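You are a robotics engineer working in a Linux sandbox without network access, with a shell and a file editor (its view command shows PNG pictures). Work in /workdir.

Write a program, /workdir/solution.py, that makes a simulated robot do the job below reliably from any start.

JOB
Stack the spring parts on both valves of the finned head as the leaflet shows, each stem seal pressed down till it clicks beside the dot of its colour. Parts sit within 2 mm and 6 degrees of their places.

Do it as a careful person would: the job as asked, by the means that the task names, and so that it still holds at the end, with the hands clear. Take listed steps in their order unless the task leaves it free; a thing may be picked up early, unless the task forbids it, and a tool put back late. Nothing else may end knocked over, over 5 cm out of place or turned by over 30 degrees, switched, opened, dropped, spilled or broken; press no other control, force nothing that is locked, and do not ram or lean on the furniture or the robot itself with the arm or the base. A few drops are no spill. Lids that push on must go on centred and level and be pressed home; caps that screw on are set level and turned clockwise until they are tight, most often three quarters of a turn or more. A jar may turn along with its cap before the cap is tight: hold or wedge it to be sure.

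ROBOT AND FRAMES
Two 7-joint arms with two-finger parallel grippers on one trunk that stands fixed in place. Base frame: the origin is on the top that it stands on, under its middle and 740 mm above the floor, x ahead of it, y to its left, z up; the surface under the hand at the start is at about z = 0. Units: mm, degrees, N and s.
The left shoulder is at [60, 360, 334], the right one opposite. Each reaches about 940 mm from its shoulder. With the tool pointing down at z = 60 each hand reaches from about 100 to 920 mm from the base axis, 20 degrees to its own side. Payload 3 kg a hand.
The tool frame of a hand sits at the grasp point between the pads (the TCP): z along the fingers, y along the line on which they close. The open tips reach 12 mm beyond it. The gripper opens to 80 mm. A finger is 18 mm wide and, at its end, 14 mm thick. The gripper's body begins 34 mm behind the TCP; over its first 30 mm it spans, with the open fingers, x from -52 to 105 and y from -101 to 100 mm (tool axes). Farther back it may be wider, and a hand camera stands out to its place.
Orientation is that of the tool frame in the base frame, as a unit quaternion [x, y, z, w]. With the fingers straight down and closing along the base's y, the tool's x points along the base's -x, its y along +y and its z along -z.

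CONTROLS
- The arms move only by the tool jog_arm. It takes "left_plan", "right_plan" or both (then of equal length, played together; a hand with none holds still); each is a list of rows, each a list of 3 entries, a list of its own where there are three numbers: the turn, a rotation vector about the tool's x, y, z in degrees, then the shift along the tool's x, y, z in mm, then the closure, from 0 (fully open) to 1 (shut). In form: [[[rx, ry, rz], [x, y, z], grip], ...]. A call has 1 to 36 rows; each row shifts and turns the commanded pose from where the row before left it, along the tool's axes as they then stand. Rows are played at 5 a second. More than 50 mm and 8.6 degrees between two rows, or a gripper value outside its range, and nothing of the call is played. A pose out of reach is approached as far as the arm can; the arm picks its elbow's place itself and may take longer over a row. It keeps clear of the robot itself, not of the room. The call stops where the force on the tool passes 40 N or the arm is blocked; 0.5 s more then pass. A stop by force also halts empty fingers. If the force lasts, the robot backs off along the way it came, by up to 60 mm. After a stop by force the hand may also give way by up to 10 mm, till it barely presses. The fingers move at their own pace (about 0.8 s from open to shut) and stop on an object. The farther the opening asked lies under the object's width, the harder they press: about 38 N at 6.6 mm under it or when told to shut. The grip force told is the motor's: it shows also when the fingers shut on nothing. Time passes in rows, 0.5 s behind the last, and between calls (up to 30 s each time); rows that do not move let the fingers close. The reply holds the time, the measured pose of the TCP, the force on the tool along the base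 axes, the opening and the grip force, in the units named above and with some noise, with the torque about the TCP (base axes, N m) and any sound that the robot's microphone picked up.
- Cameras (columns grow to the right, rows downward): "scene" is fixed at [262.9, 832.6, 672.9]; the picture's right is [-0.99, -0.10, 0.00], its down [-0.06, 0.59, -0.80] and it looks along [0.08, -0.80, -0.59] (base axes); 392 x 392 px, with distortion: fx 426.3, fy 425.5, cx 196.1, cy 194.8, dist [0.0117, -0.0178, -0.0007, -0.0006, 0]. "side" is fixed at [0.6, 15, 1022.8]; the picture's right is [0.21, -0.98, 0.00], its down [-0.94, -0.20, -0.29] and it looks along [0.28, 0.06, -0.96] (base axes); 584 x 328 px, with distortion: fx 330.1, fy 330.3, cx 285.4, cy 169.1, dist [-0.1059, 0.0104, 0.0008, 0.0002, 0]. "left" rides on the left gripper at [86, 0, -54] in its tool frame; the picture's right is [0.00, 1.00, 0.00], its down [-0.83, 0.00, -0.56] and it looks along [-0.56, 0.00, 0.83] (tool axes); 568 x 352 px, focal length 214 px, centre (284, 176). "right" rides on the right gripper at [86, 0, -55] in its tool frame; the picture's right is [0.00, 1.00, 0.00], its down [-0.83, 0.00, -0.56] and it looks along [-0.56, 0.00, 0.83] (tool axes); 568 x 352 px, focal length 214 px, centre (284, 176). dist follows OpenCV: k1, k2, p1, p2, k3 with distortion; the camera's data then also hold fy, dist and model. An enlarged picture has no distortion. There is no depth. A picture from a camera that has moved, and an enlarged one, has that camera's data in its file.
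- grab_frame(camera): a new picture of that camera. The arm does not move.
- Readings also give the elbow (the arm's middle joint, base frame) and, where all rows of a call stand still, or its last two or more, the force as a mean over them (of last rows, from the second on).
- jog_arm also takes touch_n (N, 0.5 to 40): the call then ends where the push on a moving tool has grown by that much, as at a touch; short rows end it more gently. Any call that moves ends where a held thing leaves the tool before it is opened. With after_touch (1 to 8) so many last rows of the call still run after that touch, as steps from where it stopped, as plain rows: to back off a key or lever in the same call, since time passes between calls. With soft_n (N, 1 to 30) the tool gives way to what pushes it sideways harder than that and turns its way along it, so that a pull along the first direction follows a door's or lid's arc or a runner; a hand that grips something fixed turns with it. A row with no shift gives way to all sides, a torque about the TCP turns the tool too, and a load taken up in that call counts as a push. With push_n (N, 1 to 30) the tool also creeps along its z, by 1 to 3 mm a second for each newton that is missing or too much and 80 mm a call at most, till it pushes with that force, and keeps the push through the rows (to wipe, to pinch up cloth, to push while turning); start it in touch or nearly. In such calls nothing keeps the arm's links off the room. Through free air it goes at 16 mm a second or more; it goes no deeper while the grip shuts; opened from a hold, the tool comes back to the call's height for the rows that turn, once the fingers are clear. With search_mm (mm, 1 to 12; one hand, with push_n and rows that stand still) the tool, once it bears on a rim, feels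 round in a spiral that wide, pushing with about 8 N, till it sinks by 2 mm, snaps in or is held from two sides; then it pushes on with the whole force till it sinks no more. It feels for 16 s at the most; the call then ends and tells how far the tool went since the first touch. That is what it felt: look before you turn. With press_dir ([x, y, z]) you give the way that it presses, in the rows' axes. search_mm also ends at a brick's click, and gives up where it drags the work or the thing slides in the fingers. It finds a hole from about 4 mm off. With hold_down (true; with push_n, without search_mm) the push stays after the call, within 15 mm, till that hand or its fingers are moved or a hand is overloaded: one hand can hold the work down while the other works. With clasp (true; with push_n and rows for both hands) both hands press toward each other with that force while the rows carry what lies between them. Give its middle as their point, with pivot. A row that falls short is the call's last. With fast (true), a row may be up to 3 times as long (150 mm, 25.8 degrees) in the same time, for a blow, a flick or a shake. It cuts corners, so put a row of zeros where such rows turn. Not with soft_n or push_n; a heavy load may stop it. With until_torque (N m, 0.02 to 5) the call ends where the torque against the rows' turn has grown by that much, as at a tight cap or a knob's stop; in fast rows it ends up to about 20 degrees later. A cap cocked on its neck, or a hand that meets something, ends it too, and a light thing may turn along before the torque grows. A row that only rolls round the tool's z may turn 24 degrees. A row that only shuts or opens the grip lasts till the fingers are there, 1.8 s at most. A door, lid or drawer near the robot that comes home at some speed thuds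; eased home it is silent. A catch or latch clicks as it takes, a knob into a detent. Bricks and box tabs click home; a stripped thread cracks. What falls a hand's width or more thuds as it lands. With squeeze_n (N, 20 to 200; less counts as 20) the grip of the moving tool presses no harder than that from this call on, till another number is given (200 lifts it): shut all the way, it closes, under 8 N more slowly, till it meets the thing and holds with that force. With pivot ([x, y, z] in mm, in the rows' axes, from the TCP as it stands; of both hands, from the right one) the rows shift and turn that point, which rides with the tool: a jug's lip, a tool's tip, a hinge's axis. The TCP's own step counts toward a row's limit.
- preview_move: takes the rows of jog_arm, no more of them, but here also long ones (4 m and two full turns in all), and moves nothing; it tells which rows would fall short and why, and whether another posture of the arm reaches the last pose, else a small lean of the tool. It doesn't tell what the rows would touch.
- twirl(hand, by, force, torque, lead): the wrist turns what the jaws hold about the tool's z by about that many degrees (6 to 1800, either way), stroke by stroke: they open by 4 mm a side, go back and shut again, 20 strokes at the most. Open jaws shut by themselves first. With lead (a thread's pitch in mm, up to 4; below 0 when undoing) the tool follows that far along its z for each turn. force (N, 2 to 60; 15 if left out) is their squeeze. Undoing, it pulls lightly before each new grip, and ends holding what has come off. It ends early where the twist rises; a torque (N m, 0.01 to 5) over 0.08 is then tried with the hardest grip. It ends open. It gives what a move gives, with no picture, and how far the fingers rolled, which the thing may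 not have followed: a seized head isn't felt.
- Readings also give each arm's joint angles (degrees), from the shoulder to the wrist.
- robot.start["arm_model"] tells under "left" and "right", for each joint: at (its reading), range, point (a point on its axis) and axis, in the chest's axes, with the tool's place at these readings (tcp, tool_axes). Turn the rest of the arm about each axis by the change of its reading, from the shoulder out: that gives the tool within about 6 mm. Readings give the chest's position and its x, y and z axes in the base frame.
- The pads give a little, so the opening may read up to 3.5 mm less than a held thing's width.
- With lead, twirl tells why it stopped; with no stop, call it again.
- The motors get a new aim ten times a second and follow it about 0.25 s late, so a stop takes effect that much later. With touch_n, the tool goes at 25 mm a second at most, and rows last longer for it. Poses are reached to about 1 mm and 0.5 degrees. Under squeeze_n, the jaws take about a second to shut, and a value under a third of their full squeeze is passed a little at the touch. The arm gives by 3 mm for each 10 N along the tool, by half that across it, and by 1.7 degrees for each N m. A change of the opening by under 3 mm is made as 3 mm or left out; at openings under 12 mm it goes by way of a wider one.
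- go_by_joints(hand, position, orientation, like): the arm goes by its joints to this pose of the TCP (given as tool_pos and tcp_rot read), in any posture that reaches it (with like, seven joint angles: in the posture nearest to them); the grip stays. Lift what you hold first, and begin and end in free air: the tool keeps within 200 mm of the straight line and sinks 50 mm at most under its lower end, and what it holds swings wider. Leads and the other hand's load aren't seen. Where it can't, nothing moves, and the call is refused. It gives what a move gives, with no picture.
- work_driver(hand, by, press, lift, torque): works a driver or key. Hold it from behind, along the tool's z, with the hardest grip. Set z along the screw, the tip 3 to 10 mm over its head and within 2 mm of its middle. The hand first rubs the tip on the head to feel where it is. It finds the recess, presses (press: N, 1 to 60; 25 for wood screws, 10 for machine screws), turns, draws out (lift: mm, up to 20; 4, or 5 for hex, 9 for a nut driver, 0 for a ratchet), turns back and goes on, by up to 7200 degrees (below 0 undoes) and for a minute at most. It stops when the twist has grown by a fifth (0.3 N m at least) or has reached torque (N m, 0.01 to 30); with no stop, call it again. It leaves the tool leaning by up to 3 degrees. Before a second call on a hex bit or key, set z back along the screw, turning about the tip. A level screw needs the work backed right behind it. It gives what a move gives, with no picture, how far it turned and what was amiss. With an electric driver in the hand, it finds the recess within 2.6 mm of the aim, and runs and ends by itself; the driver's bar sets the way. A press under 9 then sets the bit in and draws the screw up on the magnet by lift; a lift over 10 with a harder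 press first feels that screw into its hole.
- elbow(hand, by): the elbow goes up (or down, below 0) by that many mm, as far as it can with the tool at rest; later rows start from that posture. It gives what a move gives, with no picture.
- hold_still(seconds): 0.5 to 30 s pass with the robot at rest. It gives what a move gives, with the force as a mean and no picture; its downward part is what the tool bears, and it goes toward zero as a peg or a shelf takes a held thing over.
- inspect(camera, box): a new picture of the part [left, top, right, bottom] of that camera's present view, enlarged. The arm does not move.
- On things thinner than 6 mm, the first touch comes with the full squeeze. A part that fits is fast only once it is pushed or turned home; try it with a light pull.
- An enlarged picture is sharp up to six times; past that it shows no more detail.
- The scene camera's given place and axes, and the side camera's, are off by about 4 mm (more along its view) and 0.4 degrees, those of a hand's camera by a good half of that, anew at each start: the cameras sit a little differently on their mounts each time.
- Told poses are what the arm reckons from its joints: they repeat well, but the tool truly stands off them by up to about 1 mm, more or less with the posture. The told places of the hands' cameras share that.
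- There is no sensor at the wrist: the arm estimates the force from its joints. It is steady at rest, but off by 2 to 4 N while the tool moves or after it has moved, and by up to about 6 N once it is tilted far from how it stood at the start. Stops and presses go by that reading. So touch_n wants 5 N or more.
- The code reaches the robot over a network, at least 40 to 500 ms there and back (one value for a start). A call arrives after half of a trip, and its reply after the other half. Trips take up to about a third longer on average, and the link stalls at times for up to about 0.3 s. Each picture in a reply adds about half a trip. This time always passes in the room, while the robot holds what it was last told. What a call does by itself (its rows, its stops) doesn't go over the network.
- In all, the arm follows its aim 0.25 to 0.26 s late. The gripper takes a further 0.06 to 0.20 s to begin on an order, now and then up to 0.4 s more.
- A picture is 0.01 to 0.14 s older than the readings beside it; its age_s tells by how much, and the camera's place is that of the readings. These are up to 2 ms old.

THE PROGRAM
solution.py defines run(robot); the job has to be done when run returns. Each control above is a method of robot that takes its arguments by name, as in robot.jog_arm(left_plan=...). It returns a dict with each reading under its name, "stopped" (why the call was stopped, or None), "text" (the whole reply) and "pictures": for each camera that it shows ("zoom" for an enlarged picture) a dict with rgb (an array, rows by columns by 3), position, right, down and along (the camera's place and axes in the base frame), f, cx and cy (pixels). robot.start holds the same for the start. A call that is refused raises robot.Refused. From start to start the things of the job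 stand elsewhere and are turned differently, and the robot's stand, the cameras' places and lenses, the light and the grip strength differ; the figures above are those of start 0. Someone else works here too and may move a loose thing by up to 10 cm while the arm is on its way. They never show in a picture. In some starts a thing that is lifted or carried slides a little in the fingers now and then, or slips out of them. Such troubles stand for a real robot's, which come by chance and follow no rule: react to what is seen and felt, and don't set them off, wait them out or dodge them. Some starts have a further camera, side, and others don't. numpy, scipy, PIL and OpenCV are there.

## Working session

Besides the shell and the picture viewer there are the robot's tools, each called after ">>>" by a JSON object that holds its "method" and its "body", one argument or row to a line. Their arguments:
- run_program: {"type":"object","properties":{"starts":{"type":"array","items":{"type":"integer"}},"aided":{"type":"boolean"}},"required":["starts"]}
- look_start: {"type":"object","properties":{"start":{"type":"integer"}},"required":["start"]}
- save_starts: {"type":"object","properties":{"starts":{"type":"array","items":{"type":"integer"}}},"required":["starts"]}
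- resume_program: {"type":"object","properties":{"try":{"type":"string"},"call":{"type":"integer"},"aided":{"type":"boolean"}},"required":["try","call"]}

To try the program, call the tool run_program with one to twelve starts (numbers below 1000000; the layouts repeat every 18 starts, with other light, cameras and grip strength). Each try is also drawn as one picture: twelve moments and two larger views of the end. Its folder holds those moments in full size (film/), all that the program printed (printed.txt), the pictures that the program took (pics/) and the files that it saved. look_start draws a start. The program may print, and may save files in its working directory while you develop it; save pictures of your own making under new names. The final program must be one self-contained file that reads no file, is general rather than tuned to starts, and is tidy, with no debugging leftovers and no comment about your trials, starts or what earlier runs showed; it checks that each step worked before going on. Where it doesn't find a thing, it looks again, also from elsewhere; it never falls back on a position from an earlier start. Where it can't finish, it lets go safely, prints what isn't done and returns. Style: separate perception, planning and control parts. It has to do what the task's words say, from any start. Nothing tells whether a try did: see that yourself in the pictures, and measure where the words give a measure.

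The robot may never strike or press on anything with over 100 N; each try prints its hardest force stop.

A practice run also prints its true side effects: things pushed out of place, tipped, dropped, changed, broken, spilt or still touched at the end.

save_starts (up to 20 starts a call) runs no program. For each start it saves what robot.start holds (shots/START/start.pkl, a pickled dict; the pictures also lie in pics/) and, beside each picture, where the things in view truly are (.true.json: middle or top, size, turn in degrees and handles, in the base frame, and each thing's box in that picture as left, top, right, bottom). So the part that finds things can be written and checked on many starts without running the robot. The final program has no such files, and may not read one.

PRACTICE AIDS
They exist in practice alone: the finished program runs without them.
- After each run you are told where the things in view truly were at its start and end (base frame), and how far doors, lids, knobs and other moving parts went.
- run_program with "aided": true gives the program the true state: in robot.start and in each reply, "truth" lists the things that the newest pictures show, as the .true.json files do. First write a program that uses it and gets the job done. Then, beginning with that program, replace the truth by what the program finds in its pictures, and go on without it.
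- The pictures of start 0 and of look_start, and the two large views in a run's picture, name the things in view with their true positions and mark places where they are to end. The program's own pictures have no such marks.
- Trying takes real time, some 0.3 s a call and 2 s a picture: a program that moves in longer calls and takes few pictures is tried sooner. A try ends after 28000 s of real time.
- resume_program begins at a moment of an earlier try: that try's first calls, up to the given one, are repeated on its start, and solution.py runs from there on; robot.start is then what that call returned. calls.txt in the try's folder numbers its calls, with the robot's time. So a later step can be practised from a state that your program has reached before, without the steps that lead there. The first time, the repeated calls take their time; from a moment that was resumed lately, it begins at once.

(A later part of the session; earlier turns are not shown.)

```bash
cd /workdir && sed -n 420,900p solution.py
```

```text
        return np.concatenate([xy, np.ones_like(xy[..., :1])], -1) @ self.camera.R.T

    def on_level(self, uv, z):
        """Where the rays of these pixels meet the height z."""
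        rays = self.rays(uv)
        return self.camera.p + rays * (z - self.camera.p[2]) / np.minimum(rays[..., 2:], -1e-3)

    def depth(self, points):
        return (points - self.camera.p) @ self.camera.axis

    def scale(self, point):
        """Pixels per mm at this point."""
        return self.f / max(self.depth(point), 1.0)

    def pull(self, points, directions):
        """How fast the points' pixels go along these picture directions as the points move."""
        by_depth = -np.sum(directions * (self.project(points) - self.centre), 1, keepdims=True)
        return np.hstack([self.f * directions, by_depth]) @ self.camera.R.T / self.depth(points)[:, None]

    def shows(self, uv, margin=3):
        size = self.rgb.shape[1::-1]
        return np.all((uv > margin) & (uv < np.subtract(size, margin + 1)), axis=-1)

    @cached_property
    def smooth(self):
        return cv2.GaussianBlur(self.rgb, (0, 0), 0.7)

    @cached_property
    def edge_field(self):
        """Per pixel, the edge's normal as a doubled angle; its length nears 1 at clear edges."""
        gx, gy = (cv2.Sobel(self.smooth, cv2.CV_32F, *d, scale=1 / 8) for d in ((1, 0), (0, 1)))
        xx, yy, xy = (gx * gx).sum(2), (gy * gy).sum(2), (gx * gy).sum(2)
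        size = np.sqrt(xx + yy) + 1e-3
        return np.dstack([xx - yy, 2 * xy]) / (size * (size + 8))[..., None]

    def blot_out(self, image, points):
        """Blank the image within the outline of these points."""
        outline = cv2.convexHull(self.project(points).astype(np.int32))
        cv2.polylines(cv2.fillConvexPoly(image, outline, 0), [outline], True, 0, 3)

    def heed_only(self, kind):
        """Take no notice of the edges that are far from anything of this kind's colour."""
        suits = cv2.GaussianBlur(self.likeness(kind), (0, 0), 1.5) > kind.least_tint - 0.12
        self.edge_field[cv2.dilate(suits.astype(np.uint8), np.ones((17, 17))) == 0] = 0

    def likeness(self, kind):
        """Per pixel, how well its colour suits this kind."""
        return kind.tint(*self.colours.transpose(2, 0, 1))

    def detail(self):
        """Per pixel, how much there is of edges around it."""
        return cv2.GaussianBlur(np.linalg.norm(self.edge_field, axis=2), (0, 0), 1.0)

    def change(self, earlier, known):
        """Per pixel, how it differs from an earlier view from about here, but for the known parts and the fingers."""
        pixels = np.dstack(np.meshgrid(*(np.arange(size) for size in self.rgb.shape[1::-1])))
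        gaps = self.colours - sample(earlier.colours, earlier.project(self.on_level(pixels, 20)))
        change = np.linalg.norm(cv2.GaussianBlur(gaps - np.median(gaps, (0, 1)), (0, 0), 0.8), axis=2)
        fingers = [pose @ corners for shape, pose in self.screens + earlier.screens
                   for corners in np.split(shape.corners, 2)]
        for points in fingers + [part.points for part in known]:
            self.blot_out(change, points)
        return change

    @cached_property
    def colours(self):
        """Per pixel, the logarithms of red over green, of green over blue and of the lightness."""
        r, g, b = np.log(self.rgb + 12).transpose(2, 0, 1)
        return np.dstack([r - g - self.cast[0], g - b - self.cast[1], g - np.log(140)]).astype(np.float32)


def colour_cast(view, tool, opening):
    """The colour of the white links behind the fingers."""
    patch = range(-2, 3)
    patches = [(PAD, side * (opening / 2 + 18) + y, z - 18) for side, y, z in product((-1, 1), patch, patch)]
    return np.median(sample(view.colours, view.project(tool @ patches)), 0)[:2]


def hidden(points, eye, screens):
    """Which points lie behind one of the screens, a list of (shape, pose), for this eye."""
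    covered = np.zeros(len(points), bool)
    for shape, pose in screens:
        into = pose.inv()
        start = into @ points
        ray = unit(into @ eye - start)
        nearest = -np.sum(start * ray, 1)
        half = np.sqrt(np.maximum(shape.extent ** 2 - np.sum(start ** 2, 1) + nearest ** 2, 0))
        near, far = np.maximum(nearest - half, 0.3), nearest + half
        ask = np.flatnonzero((half > 0) & (far > near) & ~covered)
        steps = near[ask, None] + (far - near)[ask, None] * np.linspace(0, 1, 40) ** 1.3
        covered[ask] = shape.inside(start[ask, None] + steps[..., None] * ray[ask, None]).any(1)
    return covered


def visible_edges(shape, pose, view):
    """The model's edge points that the view should show, their pixels and their normals there."""
    points, tangents = shape.edges(pose.inv() @ view.camera.p, pose.R[2])
    points, tangents = pose @ points, tangents @ pose.R.T
    uv = view.project(points)
    keep = view.shows(uv) & ~hidden(points, view.camera.p, [(shape, pose)] + view.screens)
    along = unit(view.project(points + 0.1 * tangents) - uv)
    return points[keep], uv[keep], along[keep, ::-1] * (1, -1)


def snap(view, uv, normals, reach):
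    """The signed distance to the best edge within reach along each normal, and its weight."""
    step, span = 0.25, 3
    s = np.arange(-reach - (span + 1) * step, reach + (span + 1.5) * step, step)
    profile = sample(view.smooth, uv[:, None] + s[None, :, None] * normals[:, None], cv2.INTER_CUBIC)
    slope = np.linalg.norm(profile[:, 2 * span:] - profile[:, :-2 * span], axis=2) / (2 * span * step)
    before, here, after = slope[:, :-2], slope[:, 1:-1], slope[:, 2:]
    s = s[span + 1:-span - 1]
    peaks = np.where((here >= before) & (here > after), here, 0)
    k, best = np.arange(len(uv)), (np.sqrt(peaks) / (1 + (s / reach) ** 2)).argmax(1)
    a, b, c = before[k, best], here[k, best], after[k, best]
    offset = s[best] + step * np.clip(0.5 * (a - c) / np.minimum(a - 2 * b + c, -1e-6), -1, 1)
    return offset, peaks[k, best] ** 2 / (peaks[k, best] ** 2 + 6.0 ** 2)


def leeway(shift, turns, axes=np.eye(3)):
    """The covariance of a pose that may be off by these shifts and turns along the given axes."""
    both = np.kron(np.eye(2), axes)
    return both @ np.diag(np.square(np.concatenate([np.broadcast_to(shift, 3), np.broadcast_to(turns, 3)]))) @ both.T


ON_ITS_LEVEL = leeway((20, 20, 0.3), 1)         # of a part that may only have been shifted sideways


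def refine(shape, pose, views, guess, doubt):
    """Move the model till its edges lie on the pictures' edges.

    Doubt is the guess's leeway; the model may also spin about its own axis.
    """
    stiffness = np.linalg.inv(doubt + leeway(0, (0, 0, 15), guess.R))
    for reach in (3.5, 3, 2.5, 2, 1.5, 1.5):
        rows, gaps, trust = [np.zeros((0, 6))], [[]], [[]]
        for view in views:
            points, uv, normals = visible_edges(shape, pose, view)
            if len(points):
                offset, weight = snap(view, uv, normals, reach)
                pull = view.pull(points, normals)
                rows.append(np.hstack([pull, np.radians(np.cross(points - pose.p, pull))]))
                gaps.append(offset)
                trust.append(weight)
        rows, gaps, trust = np.concatenate(rows), np.concatenate(gaps), np.concatenate(trust)
        drift = np.concatenate([pose.p - guess.p, rotvec(pose.R @ guess.R.T)])
        step = np.zeros(6)
        for _ in range(5):
            weight = 0.3 * trust / (1 + ((gaps - rows @ step) / (0.5 * reach)) ** 2) ** 2
            step = np.linalg.solve(rows.T * weight @ rows + stiffness, rows.T * weight @ gaps - stiffness @ drift)
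        pose = pose.shifted(step[:3]).turned(step[3:])
    return pose


def support(shape, pose, view):
    """For each of the model's visible edge points, from 0 to 1: how clearly the picture has it, too."""
    _, uv, normals = visible_edges(shape, pose, view)
    if len(uv) < 25:
        return np.zeros(25)
    slack = max(1.0, 0.2 * view.scale(pose.p))
    offset, weight = snap(view, uv, normals, 1.5 * slack)
    field = sample(view.edge_field, uv + offset[:, None] * normals)
    aligned = np.sum(unit(field) * doubled(normals), 1)
    return weight * np.clip(aligned, 0, 1) ** 2 * np.exp(-(offset / slack) ** 2 / 2)


def agreement(shape, pose, *views):
    return float(np.mean([support(shape, pose, view).mean() for view in views]))


def doubled(normals):
    return np.stack([normals[:, 0] ** 2 - normals[:, 1] ** 2, 2 * normals[:, 0] * normals[:, 1]], 1)


@dataclass
class Fit:
    pose: Pose
    score: float


def best_of(fits, count):
    return sorted(fits, key=lambda fit: -fit.score)[:count]


def slide(shape, guesses, view, reach, doubt, sharpness=2.5):
    """For each guess, the best fit within reach mm in the picture, blurred to that many pixels per mm."""
    scale = view.scale(guesses[0].p)
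    shrink = min(1.0, sharpness / scale)
    margin = int(reach * scale * shrink) + 1
    field = cv2.resize(view.edge_field, None, fx=shrink, fy=shrink, interpolation=cv2.INTER_AREA)
    field = np.pad(cv2.GaussianBlur(field, (0, 0), 0.7), [(margin, margin + 2)] * 2 + [(0, 0)])
    fits = []
    for guess in guesses:
        _, uv, normals = visible_edges(shape, guess, view)
        if len(uv) < 25:
            fits.append(Fit(guess, 0.0))
            continue
        cells = np.rint((uv + 0.5) * shrink - 0.5).astype(int)
        (left, top), (right, bottom) = cells.min(0), cells.max(0) + 1
        pattern = np.zeros((bottom - top, right - left, 2), np.float32)
        np.add.at(pattern, (cells[:, 1] - top, cells[:, 0] - left), doubled(normals) / len(uv))
        scores = cv2.matchTemplate(field[top:bottom + 2 * margin, left:right + 2 * margin], pattern, cv2.TM_CCORR)
        _, score, _, best = cv2.minMaxLoc(scores)
        pull, play = view.pull(np.tile(guess.p, (2, 1)), np.eye(2)), doubt[:3, :3]
        shift = play @ pull.T @ np.linalg.solve(pull @ play @ pull.T, (vec(*best) - margin) / shrink)
        fits.append(Fit(guess.shifted(shift), score))
    return fits


def locate(shape, guesses, view, reach, doubt, tries=4):
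    """The best fit of the model near any of the guesses."""
    rough = sorted(zip(slide(shape, guesses, view, reach, doubt), guesses), key=lambda pair: -pair[0].score)
    poses = [refine(shape, fit.pose, [view], guess, doubt) for fit, guess in rough[:tries]]
    return best_of([Fit(pose, agreement(shape, pose, view)) for pose in poses], 1)[0]


def triangulate(shape, guesses, views, reach, sharpness):
    """For each guess, the fit where its matches in two views meet."""
    eyes = np.array([view.camera.p for view in views])
    fits = []
    for pair in zip(*[slide(shape, guesses, view, reach, leeway(1, 1), sharpness) for view in views]):
        rays = unit(np.array([fit.pose.p for fit in pair]) - eyes)
        lengths = np.linalg.lstsq(rays.T * (1, -1), eyes[1] - eyes[0], rcond=None)[0]
        ends = eyes + rays * lengths[:, None]
        score = np.mean([fit.score for fit in pair]) / (1 + (norm(ends[1] - ends[0]) * sharpness / 6) ** 2)
        fits.append(Fit(Pose(ends.mean(0), pair[0].pose.R), score))
    return fits


def attitudes(shape):
    """Orientations all round, close enough together that one of them looks like the thing."""
    return [turn(Z * direction) @ turn(Y * tilt) @ turn(Z * spin)
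            for tilt in range(0, 91 if shape.reversible else 181, 15)
            for direction in np.linspace(0, 360, 1 + int(24 * np.sin(np.radians(tilt))), endpoint=False)
            for spin in shape.spins[::6]]


def pin_down(shape, spot, views, has_room):
    """The best fit, in two views, of a part that lies near the spot in any attitude, where there is room for it."""
    def possible(fit):
        return Fit(fit.pose, fit.score * has_room(fit.pose.p))

    fits = map(possible, triangulate(shape, [Pose(spot, R) for R in attitudes(shape)], views, 18, 1.3))
    for count, angle, reach, sharpness in ((14, 7, 3, 1.8), (6, 4, 2, 2.5), (4, 2, 2, 2.5)):
        turns = [turn(vec(x, y, 0) * angle) for x, y in product((0, -1, 1), repeat=2)]
        variants = [[Pose(fit.pose.p, fit.pose.R @ R) for R in turns] for fit in best_of(fits, count)]
        fits = [best_of(triangulate(shape, guesses, views, reach, sharpness), 1)[0] for guesses in variants]
    starts = [fit for rough in best_of(fits, 3)
              for fit in best_of(triangulate(shape, spun(shape, rough.pose), views, 6, 2.5), 2)]
    pose = max((refine(shape, fit.pose, views, fit.pose, leeway(2, 6)) for fit in starts),
               key=lambda pose: agreement(shape, pose, *views))
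    return possible(right_side_up(shape, pose, views))


def right_side_up(shape, pose, views):
    """The fit at the pose, or turned over. A plain face fits either side, so it counts which explains more."""
    if not shape.reversible:
        over = pose.flipped().shifted(pose.axis * shape.wall.sum())
        pose = max(pose, refine(shape, over, views, over, leeway(2, 6)),
                   key=lambda pose: sum(np.sum(support(shape, pose, view) - 0.2) for view in views))
    return Fit(pose, agreement(shape, pose, *views))


def spun(shape, pose):
    """The pose, turned about its own axis in all the ways in which the shape looks different."""
    return [pose.turned(pose.axis * spin) for spin in shape.spins]


def tint_of(kind, pose, view):
    """How well the colour on the model's visible faces suits the kind."""
    points = pose @ kind.shape.skin(pose.inv() @ view.camera.p)
    uv = view.project(points)
    keep = view.shows(uv) & ~hidden(points, view.camera.p, [(kind.shape, pose)] + view.screens)
    return float(np.percentile(kind.tint(*sample(view.colours, uv[keep]).T), 60)) if keep.any() else -np.inf


def recognised(kind, fit, views, least_score, least_tint):
    """The fit's pose, or None if its edges or its colour don't suit a part of this kind."""
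    tint = max(tint_of(kind, fit.pose, view) for view in views)
    return fit.pose if fit.score > least_score * kind.clarity and tint > least_tint else None


def settled(shape, pose):
    """The pose, but right end up if both ends are alike, and level if it is nearly so."""
    if shape.reversible and pose.lean > 90:
        pose = pose.flipped()
    level = Z * np.sign(pose.axis[2])
    return Pose(pose.p, swing(pose.axis, level) @ pose.R) if angle_between(pose.axis, level) < 5 else pose


class Map:
    """A view laid out on a level plane, in cells of CELL mm."""

    CELL = 2.0
    XS, YS = np.arange(4, 600, CELL), np.arange(-520, 520, CELL)

    def __init__(self, view, z):
        x, y = np.meshgrid(self.XS, self.YS, indexing="ij")
        self.view, self.points = view, np.dstack([x, y, np.full_like(x, z)])
        self.uv = view.project(self.points)
        self.seen = view.shows(self.uv)

    def spots(self, cue, radius, leaflet, count):
        """The places, in front of the leaflet, where the cue, an image, is stronger than all around them."""
        blurred = cv2.GaussianBlur(np.maximum(sample(cue, self.uv), 0), (0, 0), 0.45 * radius / self.CELL)
        reach = int((1.6 * radius + 6) / self.CELL)
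        ring = cv2.circle(np.zeros((2 * reach + 1,) * 2, np.uint8), (reach, reach), reach, 1)
        contrast = blurred - cv2.dilate(blurred, ring)
        peaks = (contrast == cv2.dilate(contrast, np.ones_like(ring))) & (contrast > 0.015) & self.seen
        peaks &= ~on_leaflet(self.view, self.points, leaflet)
        order = np.argsort(-contrast[peaks])[:count]
        return self.points[peaks][order], contrast[peaks][order]


def on_leaflet(view, points, leaflet):
    """Which points are in line with the leaflet's drawings, which look like the parts."""
    eye, rays = leaflet.inv() @ view.camera.p, (points - view.camera.p) @ leaflet.R
    normal = np.cross(LEAFLET_TOP, Y)
    hits = eye - rays * ((eye @ normal) / np.minimum(rays @ normal, -1e-6))[..., None]
    return (hits[..., 2] > 14) & (np.abs(hits[..., 1]) < LEAFLET_WIDTH / 2 + 8) & (rays @ normal < 0)


def on_head(view, points, head):
    """Which points are in line with the head."""
    levels = [head.inv() @ view.on_level(view.project(points), z) for z in (points[:, 2:], DECK_Z - 8)]
    return np.any([np.all(np.abs(q[:, :2]) < (68, 53), 1) for q in levels], 0)


def likely_spots(view, cue, kind, head, leaflet, known):
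    """Where the cue hints at a part of this kind, on the table or on the head, other than the known parts."""
    spots, _ = Map(view, kind.stock_z).spots(cue, kind.shape.radius, leaflet, 16)
    spots = spots[~hidden(spots, view.camera.p, view.screens)]
    raised = view.on_level(view.project(spots), DECK_Z + kind.shape.height / 2)
    spots = np.where(on_head(view, spots, head)[:, None], raised, spots)
    return [spot for spot, ray in zip(spots, unit(spots - view.camera.p))
            if all(norm(np.cross(part.pose.p - spot, ray)) > 0.9 * part.kind.shape.extent for part in known)]


def leaflet_scores(view, table, frame, feet, margin):
    """For each place of the leaflet's foot: is the table's colour before it and beside it, and none on it?"""
    def share(ups, alongs):
        points = np.array([up * (unit(LEAFLET_TOP) if up > 0 else X) + along * Y for up, along in product(ups, alongs)])
        uv = view.project(feet[:, None] + points @ frame.T)
        seen = view.shows(uv)
        cols, rows = np.rint(uv * seen[..., None]).astype(int).transpose(2, 0, 1)
        return np.where(seen, table[rows, cols], 0.5).mean(1)

    half = LEAFLET_WIDTH / 2
    across = np.linspace(margin - half, half - margin, 21)
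    ends = share([margin, 20], [-half - margin, half + margin])
    return share([-margin], across) + ends - 2 * share([margin, 40, 80], across) - share([20, 40], across[::20])


def find_leaflet(view):
    """The pose of the leaflet's front foot, or None."""
    plan = Map(view, 0.0)
    warmth = view.colours[..., 0] + view.colours[..., 1]
    table = np.clip(4 * warmth / np.median(sample(warmth, plan.uv)[plan.seen]) - 2, 0, 1)
    feet, angles = plan.points[::4, ::8].reshape(-1, 3), np.arange(-45, 46, 3)
    for margin in (12, 6, 3):
        scores = np.array([leaflet_scores(view, table, turn(Z * angle), feet, margin) for angle in angles])
        row, col = np.unravel_index(scores.argmax(), scores.shape)
        steps = np.linspace(-1, 1, 9) * margin
        best = Fit(Pose(feet[col], turn(Z * angles[row])), scores[row, col])
        feet, angles = best.pose.p + grid(steps, steps, [0]), angles[row] + steps / 4
    return best.pose if best.score > 1.5 else None


def head_guesses(view, leaflet):
    """Poses of the head from pairs of a red and a green spot that lie as far apart as its dots."""
    plan = Map(view, DECK_Z)
    spots = [zip(*plan.spots(view.likeness(SEALS[colour]), 5.3, leaflet, 12)) for colour in ("red", "green")]
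    pairs = []
    for (red, a), (green, b) in product(*spots):
        misfit = abs(norm(red - green) - norm(DOTS["red"] - DOTS["green"]))
        if misfit < 6:
            frame = turn(Z * bearing(red - green))
            middle = (red + green) / 2 - frame @ (DOTS["red"] + DOTS["green"]) / 2
            pairs.append((min(a, b) / (1 + (misfit / 4) ** 2), Pose(middle, frame)))
    return [pose for _, pose in sorted(pairs, key=lambda pair: -pair[0])]


def fit_head(view, guess, reach, height_doubt):
    guesses = [guess.turned(Z * angle) for angle in np.arange(-0.6 * reach, 0.6 * reach + 0.1, 1.5)]
    fit = locate(HEAD, guesses, view, reach, leeway((20, 20, height_doubt), 0.01), len(guesses))
    return fit.pose if fit.score > 0.6 else None


def tray_guesses(tray, parts):
    """Poses of the tray that have parts on pegs of their kinds; first those that have the most."""
    seats = [(part.pose.p * (1, 1, 0), slot) for part in parts for slot, kinds in tray.slots
             if part.kind in kinds and part.pose.lean < 5]
    guesses = []
    for (a, slot_a), (b, slot_b) in combinations(seats, 2):
        if norm(a - b) > 40 and abs(norm(a - b) - norm(slot_a - slot_b)) < 3:
            frame = turn(Z * (bearing(b - a) - bearing(slot_b - slot_a)))
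            guesses.append(Pose((a + b - frame @ (slot_a + slot_b)) / 2, frame))
    return sorted(guesses, key=lambda pose: sum(min(norm(pose @ slot - place), 5) for place, slot in seats))


def calibrate(sightings):
    """Where a hand's camera truly sits, from sightings (view, head) of the head standing still.

    Gives the correction to the told camera pose, and how far in mm the sightings still disagree.
    """
    dots = np.array(list(DOTS.values()))
    seen = [(view, view.project(head @ dots), view.scale(head.p)) for view, head in sightings]

    def misfits(x):
        correction, head = Pose(x[:3], turn(x[3:6])), Pose((x[6], x[7], DECK_Z), turn(Z * x[8]))
        gaps = []
        for view, uv, scale in seen:
            q = (view.told @ correction).inv() @ (head @ dots)
            gaps.append((view.centre + view.f * q[:, :2] / q[:, 2:] - uv).ravel() / scale)
        return np.concatenate(gaps)

    head = sightings[-1][1]
    start = vec(0, 0, 0, 0, 0, 0, head.p[0], head.p[1], bearing(head.R[:, 0]))
    x = least_squares(lambda x: np.concatenate([misfits(x) / 0.12, x[:3] / 2.5, x[3:6] / 0.25]), start).x
    return Pose(x[:3], turn(x[3:6])), float(np.sqrt(np.mean(misfits(x) ** 2)))


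# ======================================================================================
# Planning
# ======================================================================================

DOWN = np.diag([-1.0, 1.0, -1.0])               # fingers down, camera toward the robot
YAWS = np.arange(-30, 211, 15)                  # of the right hand; the left one's are mirrored
PALM, WRIST = 34.0, 207.0                       # how far behind the TCP they are
ASIDE = (0, 6, -6, 12, -12, 8, -8, 17, -17)     # how far off the pads' middle a part may be held
SHOULDER = vec(60, 360, 0)                      # the left arm's foot
MOST_PITCH = 28                                 # of a hand that sets a part down


def slab(half_x, half_y, corner, levels):
    """Points in a slab with round corners."""
    points = grid(spread(-half_x, half_x, 10), spread(-half_y, half_y, 10), levels)
    inner = vec(half_x, half_y, np.inf) - corner
    beyond = points - np.clip(points, -inner, inner)
    return points - unit(beyond) * np.maximum(np.linalg.norm(beyond, axis=1, keepdims=True) - corner, 0)


MAST_POINTS = np.concatenate([grid(spread(0, 82, 12), spread(-24, 24, 12), spread(0, 102, 15))]
                             + [circle(42 if z < 70 else 24, z * Z, 16)[0] for z in spread(0, 600, 15)])
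FENCE_POINTS = np.concatenate([grid([680], spread(-580, 580, 20), spread(0, 500, 20)),      # the table's edges
                               grid(spread(0, 680, 20), [-580, 580], spread(0, 500, 20))])
HEAD_POINTS = np.concatenate([slab(75, 60, 22, [-50, -39, -27, -15]), slab(81, 16, 0, [-42, -30, -18]),
                              slab(*DECK_HALF, 14, [-8, 0])]
                             + [circle(3.5, valve + z * Z, 6)[0] for valve in VALVES.values()
                                for z in spread(0, STEM_TOP, 8)])
LEAFLET_POINTS = np.array([t * LEAFLET_TOP + y * Y for t in spread(0, 1, 0.04)
                           for y in spread(-LEAFLET_WIDTH / 2 - 8, LEAFLET_WIDTH / 2 + 8, 12)])


@dataclass(eq=False)
class Part:
    """A part of some kind, at a pose in the frame of the base, the head or a hand."""
    kind: Kind
    pose: Pose

    @property
    def points(self):
        return self.pose @ self.kind.shape.hull

    def carried(self, frame):
        return Part(self.kind, frame @ self.pose)


class Scene:
    """What is known of the things on the table. Stacked parts are kept in the head's frame."""

    def __init__(self):
        self.leaflet = self.head = None
        self.trays = {}                         # the pose of each
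        self.loose, self.stacked = [], []
        self.handled = {}                       # for each kind that was reached for, where such a part was last
        self.tried = []                         # the tool's poses in the grasps of this step

    def of_kind(self, kind):
        """The loose parts of this kind, the nearest to the head first."""
        return sorted((part for part in self.loose if part.kind is kind),
```

```bash
cd /workdir && sed -n 900,1380p solution.py
```

```text
        return sorted((part for part in self.loose if part.kind is kind),
                      key=lambda part: norm(part.pose.p - self.head.p))

    def parts(self, but=None):
        return [part for part in self.loose if part is not but] + [part.carried(self.head) for part in self.stacked]

    def screens(self, but=None):
        """The (shape, pose) of all that may hide something from a camera."""
        screens = [(part.kind.shape, part.pose) for part in self.parts(but)]
        return screens + [(HEAD, self.head)] if self.head else screens

    def obstacles(self, but=None):
        """Points on all things but the trays."""
        things = [(self.head, HEAD_POINTS), (self.leaflet, LEAFLET_POINTS)]
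        return np.concatenate([MAST_POINTS, FENCE_POINTS] + [pose @ points for pose, points in things if pose]
                              + [part.points for part in self.parts(but)])

    def tray_points(self):
        return np.concatenate([np.zeros((0, 3))] + [pose @ tray.points() for tray, pose in self.trays.items()])

    def ground(self, points):
        """The height of the table, the tray's floor or the head's deck under each point."""
        height = np.zeros(len(points))
        floors = [(pose, tray.HALF, tray.FLOOR) for tray, pose in self.trays.items()]
        for pose, half, level in floors + [(self.head, DECK_HALF, DECK_Z)]:
            height[np.all(np.abs((pose.inv() @ points)[:, :2]) < half, 1)] = level
        return height

    def room_for(self, kind, point):
        """Whether a part's middle can be there: clear of the table, the head, what is on its valves and the leaflet."""
        gaps = [point[2] + 3, HEAD_BODY.distance(self.head.inv() @ point)]
        for off in (point - self.on_valve(colour, kind.place) for colour in VALVES):
            if off[2] < -kind.slack:
                gaps.append(norm(off[:2]) - 7)
        q = self.leaflet.inv() @ point
        if abs(q[1]) < LEAFLET_WIDTH / 2:
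            gaps.append(norm(np.cross(q * (1, 0, 1), unit(LEAFLET_TOP))))
        return min(gaps) > 0.5 * min(kind.shape.radius, kind.shape.height / 2)

    def on_valve(self, colour, height):
        return self.head @ (VALVES[colour] + height * Z)

    def twin(self, part):
        """The known part that is in this part's place, or None."""
        known = self.loose + [other.carried(self.head) for other in self.stacked if other.kind is part.kind]
        for other in known:
            shape = other.kind.shape
            if norm(other.pose.p - part.pose.p) < shape.radius * (0.6 if shape.is_flat else 1.2):
                return other
        return None

    def is_home(self, part, colour):
        off = part.pose.p - self.on_valve(colour, part.kind.place)
        return norm(off[:2]) < 1.8 and -2 < off[2] / part.kind.slack < 1 and part.pose.lean < 5.5


def tool_pose(point, yaw, pitch=0.0):
    """With a positive pitch, the camera's side of the hand is the higher one."""
    return Pose(point, turn(Z * yaw) @ DOWN @ turn(Y * pitch))


def at_height(pose, z):
    return pose.shifted(Z * (z - pose.p[2]))


def wrist_of(tool):
    return tool.p - WRIST * tool.axis


def tilt_of(tool):
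    """The rotation vector that takes the fingers from straight down to where they point."""
    return rotvec(swing(-Z, tool.axis))


def yaw_of(tool, side):
    """The tool's yaw, in the range that this side's wrist turns through."""
    closing = turn(-tilt_of(tool)) @ tool.R[:, 1]
    return wrapped(bearing(closing) - 90 - 90 * side) + 90 * side


def hand_shape(opening, held=None):
    boxes = HAND_BODY + finger_boxes(opening)
    if held:
        boxes.append(tuple(zip(held.points.min(0), held.points.max(0))))
    return Boxes(boxes)


def hang(shape, tool):
    """How far the shape reaches down under the TCP."""
    return -float((shape.corners @ tool.R[2]).min())


def clearance(shape, tools, obstacles, enough=25.0):
    """The least gap between the obstacles and the shape at any of these poses."""
    low, high = shape.corners.min(0) - enough, shape.corners.max(0) + enough
    least = enough
    for tool in tools:
        points = tool.inv() @ obstacles
        least = shape.distance(points[np.all((points > low) & (points < high), 1)]).min(initial=least)
    return least


def path(start, stops, side, step, turn_step=8.0):
    """Poses in small steps through the stops, turning the way that the wrist allows."""
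    poses = []
    for a, b in zip([start] + stops, stops):
        yaws = vec(yaw_of(a, side), yaw_of(b, side))
        tilts = np.array([tilt_of(a), tilt_of(b)])
        angle = abs(yaws[1] - yaws[0]) + norm(tilts[1] - tilts[0])
        count = int(np.ceil(max(norm(b.p - a.p) / step, angle / turn_step) - 1e-6))
        for t in np.arange(1, count + 1) / max(count, 1):
            mix = vec(1 - t, t)
            poses.append(tool_pose(mix @ (a.p, b.p), mix @ yaws).turned(mix @ tilts))
    return poses


def ways(start, goal, side, shape, obstacles):
    """Clear ways from start to goal, the simplest first: up, across over all loose things, and down.

    Beside the other arm's shoulder there is no room to rise or to turn, so some ways rise and sink
    on a slant, and some turn the hand over the middle of the table.
    """
    margin = min(8.0, clearance(shape, [start], obstacles) - 2.0, max(clearance(shape, [goal], obstacles) - 2.0, 0.0))
    over = DECK_Z + STEM_TOP + 10 + max(hang(shape, start), hang(shape, goal))
    aheads = [(0, 80) if pose.p[2] < over - 15 else (0,) for pose in (start, goal)]
    for middle, leave, arrive in product((None, over + 60, 340), *aheads):
        up, down = (at_height(pose.shifted(X * ahead), max(pose.p[2], over))
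                    for pose, ahead in ((start, leave), (goal, arrive)))
        turning = [Pose((280, 0, middle), pose.R) for pose in (start, goal) if middle]
        stops = [up, *turning, down, goal]
        if clearance(shape, path(start, stops, side, 15, 6), obstacles, 12) >= margin:
            yield stops


def is_cramped(point, side):
    """Whether this side's arm would have to fold up to bring its wrist over the point."""
    return norm((point - SHOULDER * (1, -side, 1))[:2]) < 262


def arm_cost(side, source, valve):
    """How ill this side's arm suits taking a part from there to that valve. It works best across the table."""
    return -side * source[1] + 1000 * is_cramped(valve, side)


def place_costs(scene, side):
    """For each yaw, how far the camera is from the side of the head that has the dots."""
    best = bearing(scene.head.R[:, 1])
    return {side * yaw: abs(wrapped(side * yaw - best)) for yaw in YAWS}


def slant(held):
    """How far the held part is turned from upright in a hand that points down."""
    return 180 - held.pose.lean


def bite(held):
    """The length of the part's wall that lies between the pads."""
    wall = held.pose @ np.outer(np.arange(*held.kind.shape.wall, 0.25), Z)
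    deepest = TIP - 0.5 - 3 * held.pose.axis[0] ** 2
    return 0.25 * np.sum((np.abs(wall[:, 0]) < PAD - 0.5) & (wall[:, 2] < deepest) & (wall[:, 2] > -7))


def finger_reach(held):
    """How far up the held part, from its middle, the fingers reach."""
    axis = held.pose.axis
    return PAD * abs(axis[0]) + TIP * max(axis[2], 0) - held.pose.p @ axis


def is_askew(held):
    """Whether the pads meet the part anywhere but on its wall. Such a hold only serves to move it aside."""
    return abs(held.pose.axis[1]) > 0.1


def half_width(held):
    return held.points[:, 1].max() if is_askew(held) else held.kind.shape.radius


def has_bite(held):
    return held.pose.p[2] < 9 if is_askew(held) else bite(held) >= held.kind.bite


def is_stackable(held):
    return slant(held) < 17 and not is_askew(held)


def is_passable(held):
    """Whether the other hand can take the part from this one the right way up."""
    lying = abs(slant(held) - 90) < 13 and held.pose.axis[0] < 0 and not held.kind.shape.is_flat
    return (lying or slant(held) > 160) and finger_reach(held) < held.kind.share + 0.6 and not is_askew(held)


def resting_slant(held):
    """How the held part can be left on the table: upright (0), else lying (90) or upside down (180)."""
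    shape = held.kind.shape
    if slant(held) < MOST_PITCH + 0.75 * bearing((shape.height / 2, shape.radius)):
        return 0
    return 90 if slant(held) < 135 and not shape.is_flat else 180


def detour(held):
    """The cost of what has to be done before a part that is held like this can be stacked."""
    if is_askew(held):
        return 2800
    if is_stackable(held):
        return 20 * slant(held)
    if is_passable(held):
        return 1100 + 20 * min(abs(slant(held) - 90), 180 - slant(held))
    return 2200 if resting_slant(held) else 700 + 10 * slant(held)


@dataclass
class Grasp:
    """A pose of the open hand about a part."""
    tool: Pose
    opening: float
    held: Part                                  # in the tool's frame

    @property
    def lead_in(self):
        """The stops from where the camera has a last look at the part."""
        near = self.tool.shifted(-15 * self.tool.axis)
        return [near.shifted(Z * 30), near, self.tool]


def grip_attitudes(pose, side):
    """Orientations of the tool; where a small roll will do, with the pads on opposite sides of the part's wall."""
    for yaw in side * YAWS:
        level = tool_pose(pose.p, yaw).R
        askew = level[:, 1] @ pose.axis
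        if abs(askew) < 0.14 + 0.2 * pose.axis[2] ** 2:
            level = swing(level[:, 1], unit(level[:, 1] - askew * pose.axis)) @ level
        for pitch in (0, 8, -8, 16, -16, 24, -24, 32, 44):
            yield level @ turn(Y * pitch)


def holds(kind, attitude):
    """The ways to hold a part that is turned like this in the hand, each with a cost."""
    if kind.shape.reversible and attitude[2, 2] + 0.25 * np.sign(attitude[0, 2]) > 0:
        attitude = attitude * (1, -1, -1)
    centred = Part(kind, Pose(R=attitude))
    if is_askew(centred):
        for x, z in product(ASIDE[:5], (0, 7)):
            yield detour(centred) + 40 * abs(x) + 20 * z, centred.carried(Pose((x, 0, z)))
        return
    for back in (0, 2, -2, 4, -4, 7):
        held = centred.carried(Pose(Z * (kind.hold * abs(attitude[2, 2]) + back)))
        shifts = [(40 * abs(x), X * x) for x in ASIDE]
        if slant(held) > 75:                    # leave room on it for the other hand
            shifts.insert(0, (1, held.pose.axis * (finger_reach(held) - kind.share)))
        for cost, shift in shifts:
            shifted = held.carried(Pose(shift))
            if has_bite(shifted):
                yield detour(shifted) + 60 * abs(back) + cost, shifted


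def grasp_of(scene, part, R, held, travel):
    """The grasp with the tool turned like R and the part held like that, or as deep as the ground allows."""
    opening = 2 * (half_width(held) + travel)
    corners = Pose(part.pose.p - R @ held.pose.p, R) @ hand_shape(opening).corners
    held = held.carried(Pose(Z * max((scene.ground(corners) + 0.4 - corners[:, 2]).max() / -R[2, 2], 0)))
    return Grasp(Pose(part.pose.p - R @ held.pose.p, R), opening, held)


def crowding(grasp, groups):
    """A cost for how near the hand comes to each group of obstacles; infinite if it would touch one."""
    far, near, last = grasp.lead_in
    least_half = 0 if is_askew(grasp.held) else grasp.held.kind.shape.radius + 1.5
    shutting, hand = Boxes(finger_boxes(grasp.opening, grasp.opening / 2 - least_half)), hand_shape(grasp.opening)
    gaps = np.full(len(groups), 12.0)
    way_in = (last, near, near.shifted(Z * 15), far)
    for shape, tool, grace in [(shutting, last, 1)] + [(hand, tool, 0) for tool in way_in]:
        gaps = np.minimum(gaps, [clearance(shape, [tool], points, 12) + grace for points in groups])
        if gaps.min() < 0.3:
            return np.inf
    return np.sum(300 / (gaps + 0.5))


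def grasps(scene, part, side):
    """Grasps of the part where it lies, the best first. Those that have failed cost more."""
    groups = [points[np.linalg.norm((points - part.pose.p)[:, :2], axis=1) < 130 + points[:, 2]]
              for points in (scene.obstacles(but=part), scene.tray_points())]
    costs = place_costs(scene, side)
    options = []
    for number, R in enumerate(grip_attitudes(part.pose, side)):
        tool = Pose(part.pose.p, R)
        failures = sum(norm(old.p - tool.p) < 25 and abs(old.R[:, 1] @ R[:, 1]) > 0.95 for old in scene.tried)
        effort = abs(yaw_of(tool, side) - min(costs, key=costs.get)) + 5 * norm(tilt_of(tool)) + 400 * failures
        options += [(effort + cost + tight, number, R, held, travel)
                    for cost, held in holds(part.kind, R.T @ part.pose.R)
                    for travel, tight in ((6, 0), (3, 120), (2, 300))]
    best = {}
    for cost, number, R, held, travel in sorted(options, key=lambda option: option[0]):
        least = best[number][0] if number in best else np.inf
        if cost + 50 < least:
            grasp = grasp_of(scene, part, R, held, travel)
            cost += crowding(grasp, groups) + 300 / (bite(grasp.held) + 0.5) if has_bite(grasp.held) else np.inf
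            if cost < least:
                best[number] = cost, grasp
    return [grasp for _, grasp in sorted(best.values(), key=lambda option: option[0])]


def holding_like(held, point, attitude, axis):
    """The tool pose near that attitude that has the held part's middle at the point, and along the axis."""
    R = swing(attitude @ held.pose.axis, axis) @ attitude
    return Pose(point - R @ held.pose.p, R)


def holding_at(held, point, yaw):
    return holding_like(held, point, tool_pose(point, yaw).R, Z)


def hover_height(kind):
    return STEM_TOP + 12 + kind.shape.height / 2


def release_height(held):
    """How deep over the deck the hand can take the part: the palm has to stay over the stem."""
    return max(held.kind.release, STEM_TOP + 2 - PALM - held.pose.p[2])


def place_yaws(scene, held, colour, side):
    """Yaws at which the hand can take the held part down the valve, the best first."""
    shape = hand_shape(2 * held.kind.shape.radius + 6)
    obstacles = scene.obstacles()
    beside = np.linalg.norm((obstacles - scene.on_valve(colour, 0))[:, :2], axis=1) > 17
    heights = spread(release_height(held), hover_height(held.kind), 15)
    options = []
    for yaw, cost in place_costs(scene, side).items():
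        tools = [holding_at(held, scene.on_valve(colour, height), yaw) for height in heights]
        raised = obstacles[beside & (obstacles[:, 2] > DECK_Z + 1)]
        gap = clearance(shape, tools, raised, 8)
        if gap > 1.5:
            options.append((cost + 12 * (8 - gap), yaw))
    return [yaw for _, yaw in sorted(options)]


def resting_places(scene, held, side):
    """Tool poses that have the held part on a free patch of the table, the best first."""
    obstacles = np.concatenate([scene.obstacles(), scene.tray_points()])
    spots = grid(spread(200, 460, 20), spread(-420, 420, 20), [0])
    spots = spots[(np.linalg.norm(np.abs(spots) - SHOULDER, axis=1) > 260) & (spots[:, 1] * side > -290)]
    needed = np.where(obstacles[:, 2] < 22, 45, 115)
    room = np.array([(np.linalg.norm((obstacles - spot)[:, :2], axis=1) - needed).min() for spot in spots])
    costs = np.linalg.norm(spots - (320, 100 * side, 0), axis=1) - 12 * np.minimum(room, 15)
    pitch = np.sign(held.pose.axis[0]) * np.clip(slant(held) - resting_slant(held), -MOST_PITCH, MOST_PITCH)
    shape = hand_shape(2 * half_width(held) + 8)
    points = np.concatenate([shape.corners, held.points])
    for spot, yaw in product(spots[np.argsort(costs)[:150:4]], side * vec(0, 180, 90)):
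        tool = tool_pose(spot, yaw, pitch)
        tool = tool.shifted(-Z * (tool @ points)[:, 2].min())
        if clearance(shape, [tool.shifted(Z * rise) for rise in (0, 25, 50)], obstacles) > 6:
            yield tool


def meetings(held, side):
    """Poses of this hand and of the other one at which the other can take the held part upright."""
    lying = slant(held) < 135
    lean, back, yaws = (45, 25, {1: 90, -1: 90}) if lying else (90, 0, {1: -25, -1: 65})
    for point in (vec(380, 0, 280), vec(340, 0, 280), vec(380, 0, 380)):
        give, take = (tool_pose(point, s * yaws[s]).turned(X * s * lean).turned(Y * back) for s in (side, -side))
        yield holding_like(held, point, give.R, -take.axis), take.shifted(-take.axis * held.kind.take)


def parking_pose(side):
    return tool_pose((480, -400 * side, 500), 0)


def across_pose(side):
    """So far across the table that the upper arm leans forward, wherever the elbow is."""
    return tool_pose((300, 260 * side, 230), 0)


def survey_poses():
    """Where the hand looks over the table from: nearly all of it, then up to the mast, then its parts from nearer."""
    return ([tool_pose((290, 0, 360), 0, pitch) for pitch in (14, 34)]
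            + [tool_pose((x, y, 320), 0, 14) for x, y in ((300, 170), (300, -170), (380, 0), (250, 0))])


def close_up_poses(scene, spot, side, camera):
    """Poses over the spot, each with the direction that the camera then has from it; first those with a clear line."""
    obstacles = scene.obstacles() - spot
    options = []
    for back, aside, yaw in product((0, 70), (0, 75, -75), (180, 135, 90, 45, 0, -30, 210)):
        pose = tool_pose((spot[0], spot[1], max(135, spot[2] + 90)), side * yaw) @ Pose((back, aside, 0))
        line = unit(pose @ camera - spot)
        ahead = obstacles[obstacles @ line > 25]
        options.append((np.any(np.linalg.norm(np.cross(ahead, line), axis=1) < 9), pose, line))
    return [option[1:] for option in sorted(options, key=lambda option: option[0])]


def calibration_poses(scene, side):
    """Groups of poses over the head, then leaning toward it. One of each group shows it from another side or height."""
    def group(height, yaws):
        leans = [Pose(scene.head.p, turn(Y * lean)) for lean in (0, 20, 35)]
        return [lean @ tool_pose((x, 0, height), side * yaw) for lean in leans for yaw in yaws for x in (0, 35, -35)]
    first, middle, last = (0, 20, 40, 60), (100, 80, 120), (175, 155, 195, 135)
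    return [group(260, first), group(260, last), group(105, last), group(105, middle), group(105, first)]

# ======================================================================================
# Control
# ======================================================================================

class Mishap(Exception):
    """Something didn't go as planned; a new look may mend it."""


class Shortfall(Mishap):
    """An arm can't reach a pose, though nothing is in its way."""


class Arm:
    """One arm with its gripper and its camera."""

    ROWS = 36                                   # the most in one call
    GIVE = 0.3                                  # mm for each N along the tool

    def __init__(self, robot, name):
        self.robot, self.name = robot, name
        self.side = 1 if name == "right" else -1
        self.heard = ""                         # the sounds since this was last cleared
        self.read(robot.start)
        self.aim = self.pose                    # the pose that it was last told
        self.opening = FULL_OPENING             # the opening that it was last told
        self.first_joints = self.joints
        first = View(robot.start["pictures"][name])
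        self.mount = self.pose.inv() @ first.told
        self.cast = colour_cast(first, self.pose, self.width)
        self.correction = None                  # of the camera's told pose, once it is calibrated
        self.held = None                        # the part in the fingers, in the tool's frame
        self.mishaps = 0                        # since it took that part
        self.shortfalls = 0                     # with any part in the fingers
        self.stopped = None                     # why its last rows were stopped, if they were

    def read(self, reply):
        self.pose = Pose(reply[f"{self.name}_tool_pos"], Rotation.from_quat(reply[f"{self.name}_tcp_rot"]).as_matrix())
        self.width, self.squeeze = reply[f"{self.name}_grip_width"], reply[f"{self.name}_gripper_force"]
        self.joints, self.elbow = vec(*reply[f"{self.name}_joint angles"]), reply[f"{self.name}_elbow"]
        self.heard += str(reply.get("heard") or "")

    @property
    def shape(self):
        return hand_shape(self.width, self.held)

    @property
    def is_wound(self):
        """Whether the upper arm has rolled half round, as it may when the elbow swings about the shoulder."""
        return abs(self.joints[2]) > 90

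    def plan(self, poses):
        steps = [a.inv() @ b for a, b in zip([self.aim] + poses, poses)]
        closure = 1 - self.opening / FULL_OPENING
        return {f"{self.name}_plan": [[rotvec(step.R).tolist(), step.p.tolist(), closure] for step in steps]}

    def play(self, poses, **options):
        """Play the poses, up to a stop. Gives the last reply."""
        poses = poses or [self.aim]
        for first in range(0, len(poses), self.ROWS):
            chunk = poses[first:first + self.ROWS]
            reply = self.robot.jog_arm(**self.plan(chunk), **options)
            self.read(reply)
            self.stopped = reply["stopped"]
            self.aim = self.pose if self.stopped else chunk[-1]
            if self.stopped:
                break
        self.check_hold()
        return reply

    def check_hold(self):
        """Raise a mishap, with the fingers open, if they have lost their part."""
        if self.held and not self.grips(self.held):
            self.settle()                       # a part that only slides is soon held again
        if self.held and not self.grips(self.held):
            name = self.held.kind.name
            self.let_go()
            raise Mishap(f"the {name} slipped out of the fingers")

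    def grips(self, held):
        """Whether the fingers' opening and force are those of holding a part like this."""
        fits = self.width > 3 if is_askew(held) else -4.5 < self.width - 2 * held.kind.shape.radius < 1.5
        return fits and self.squeeze > 1.5
```

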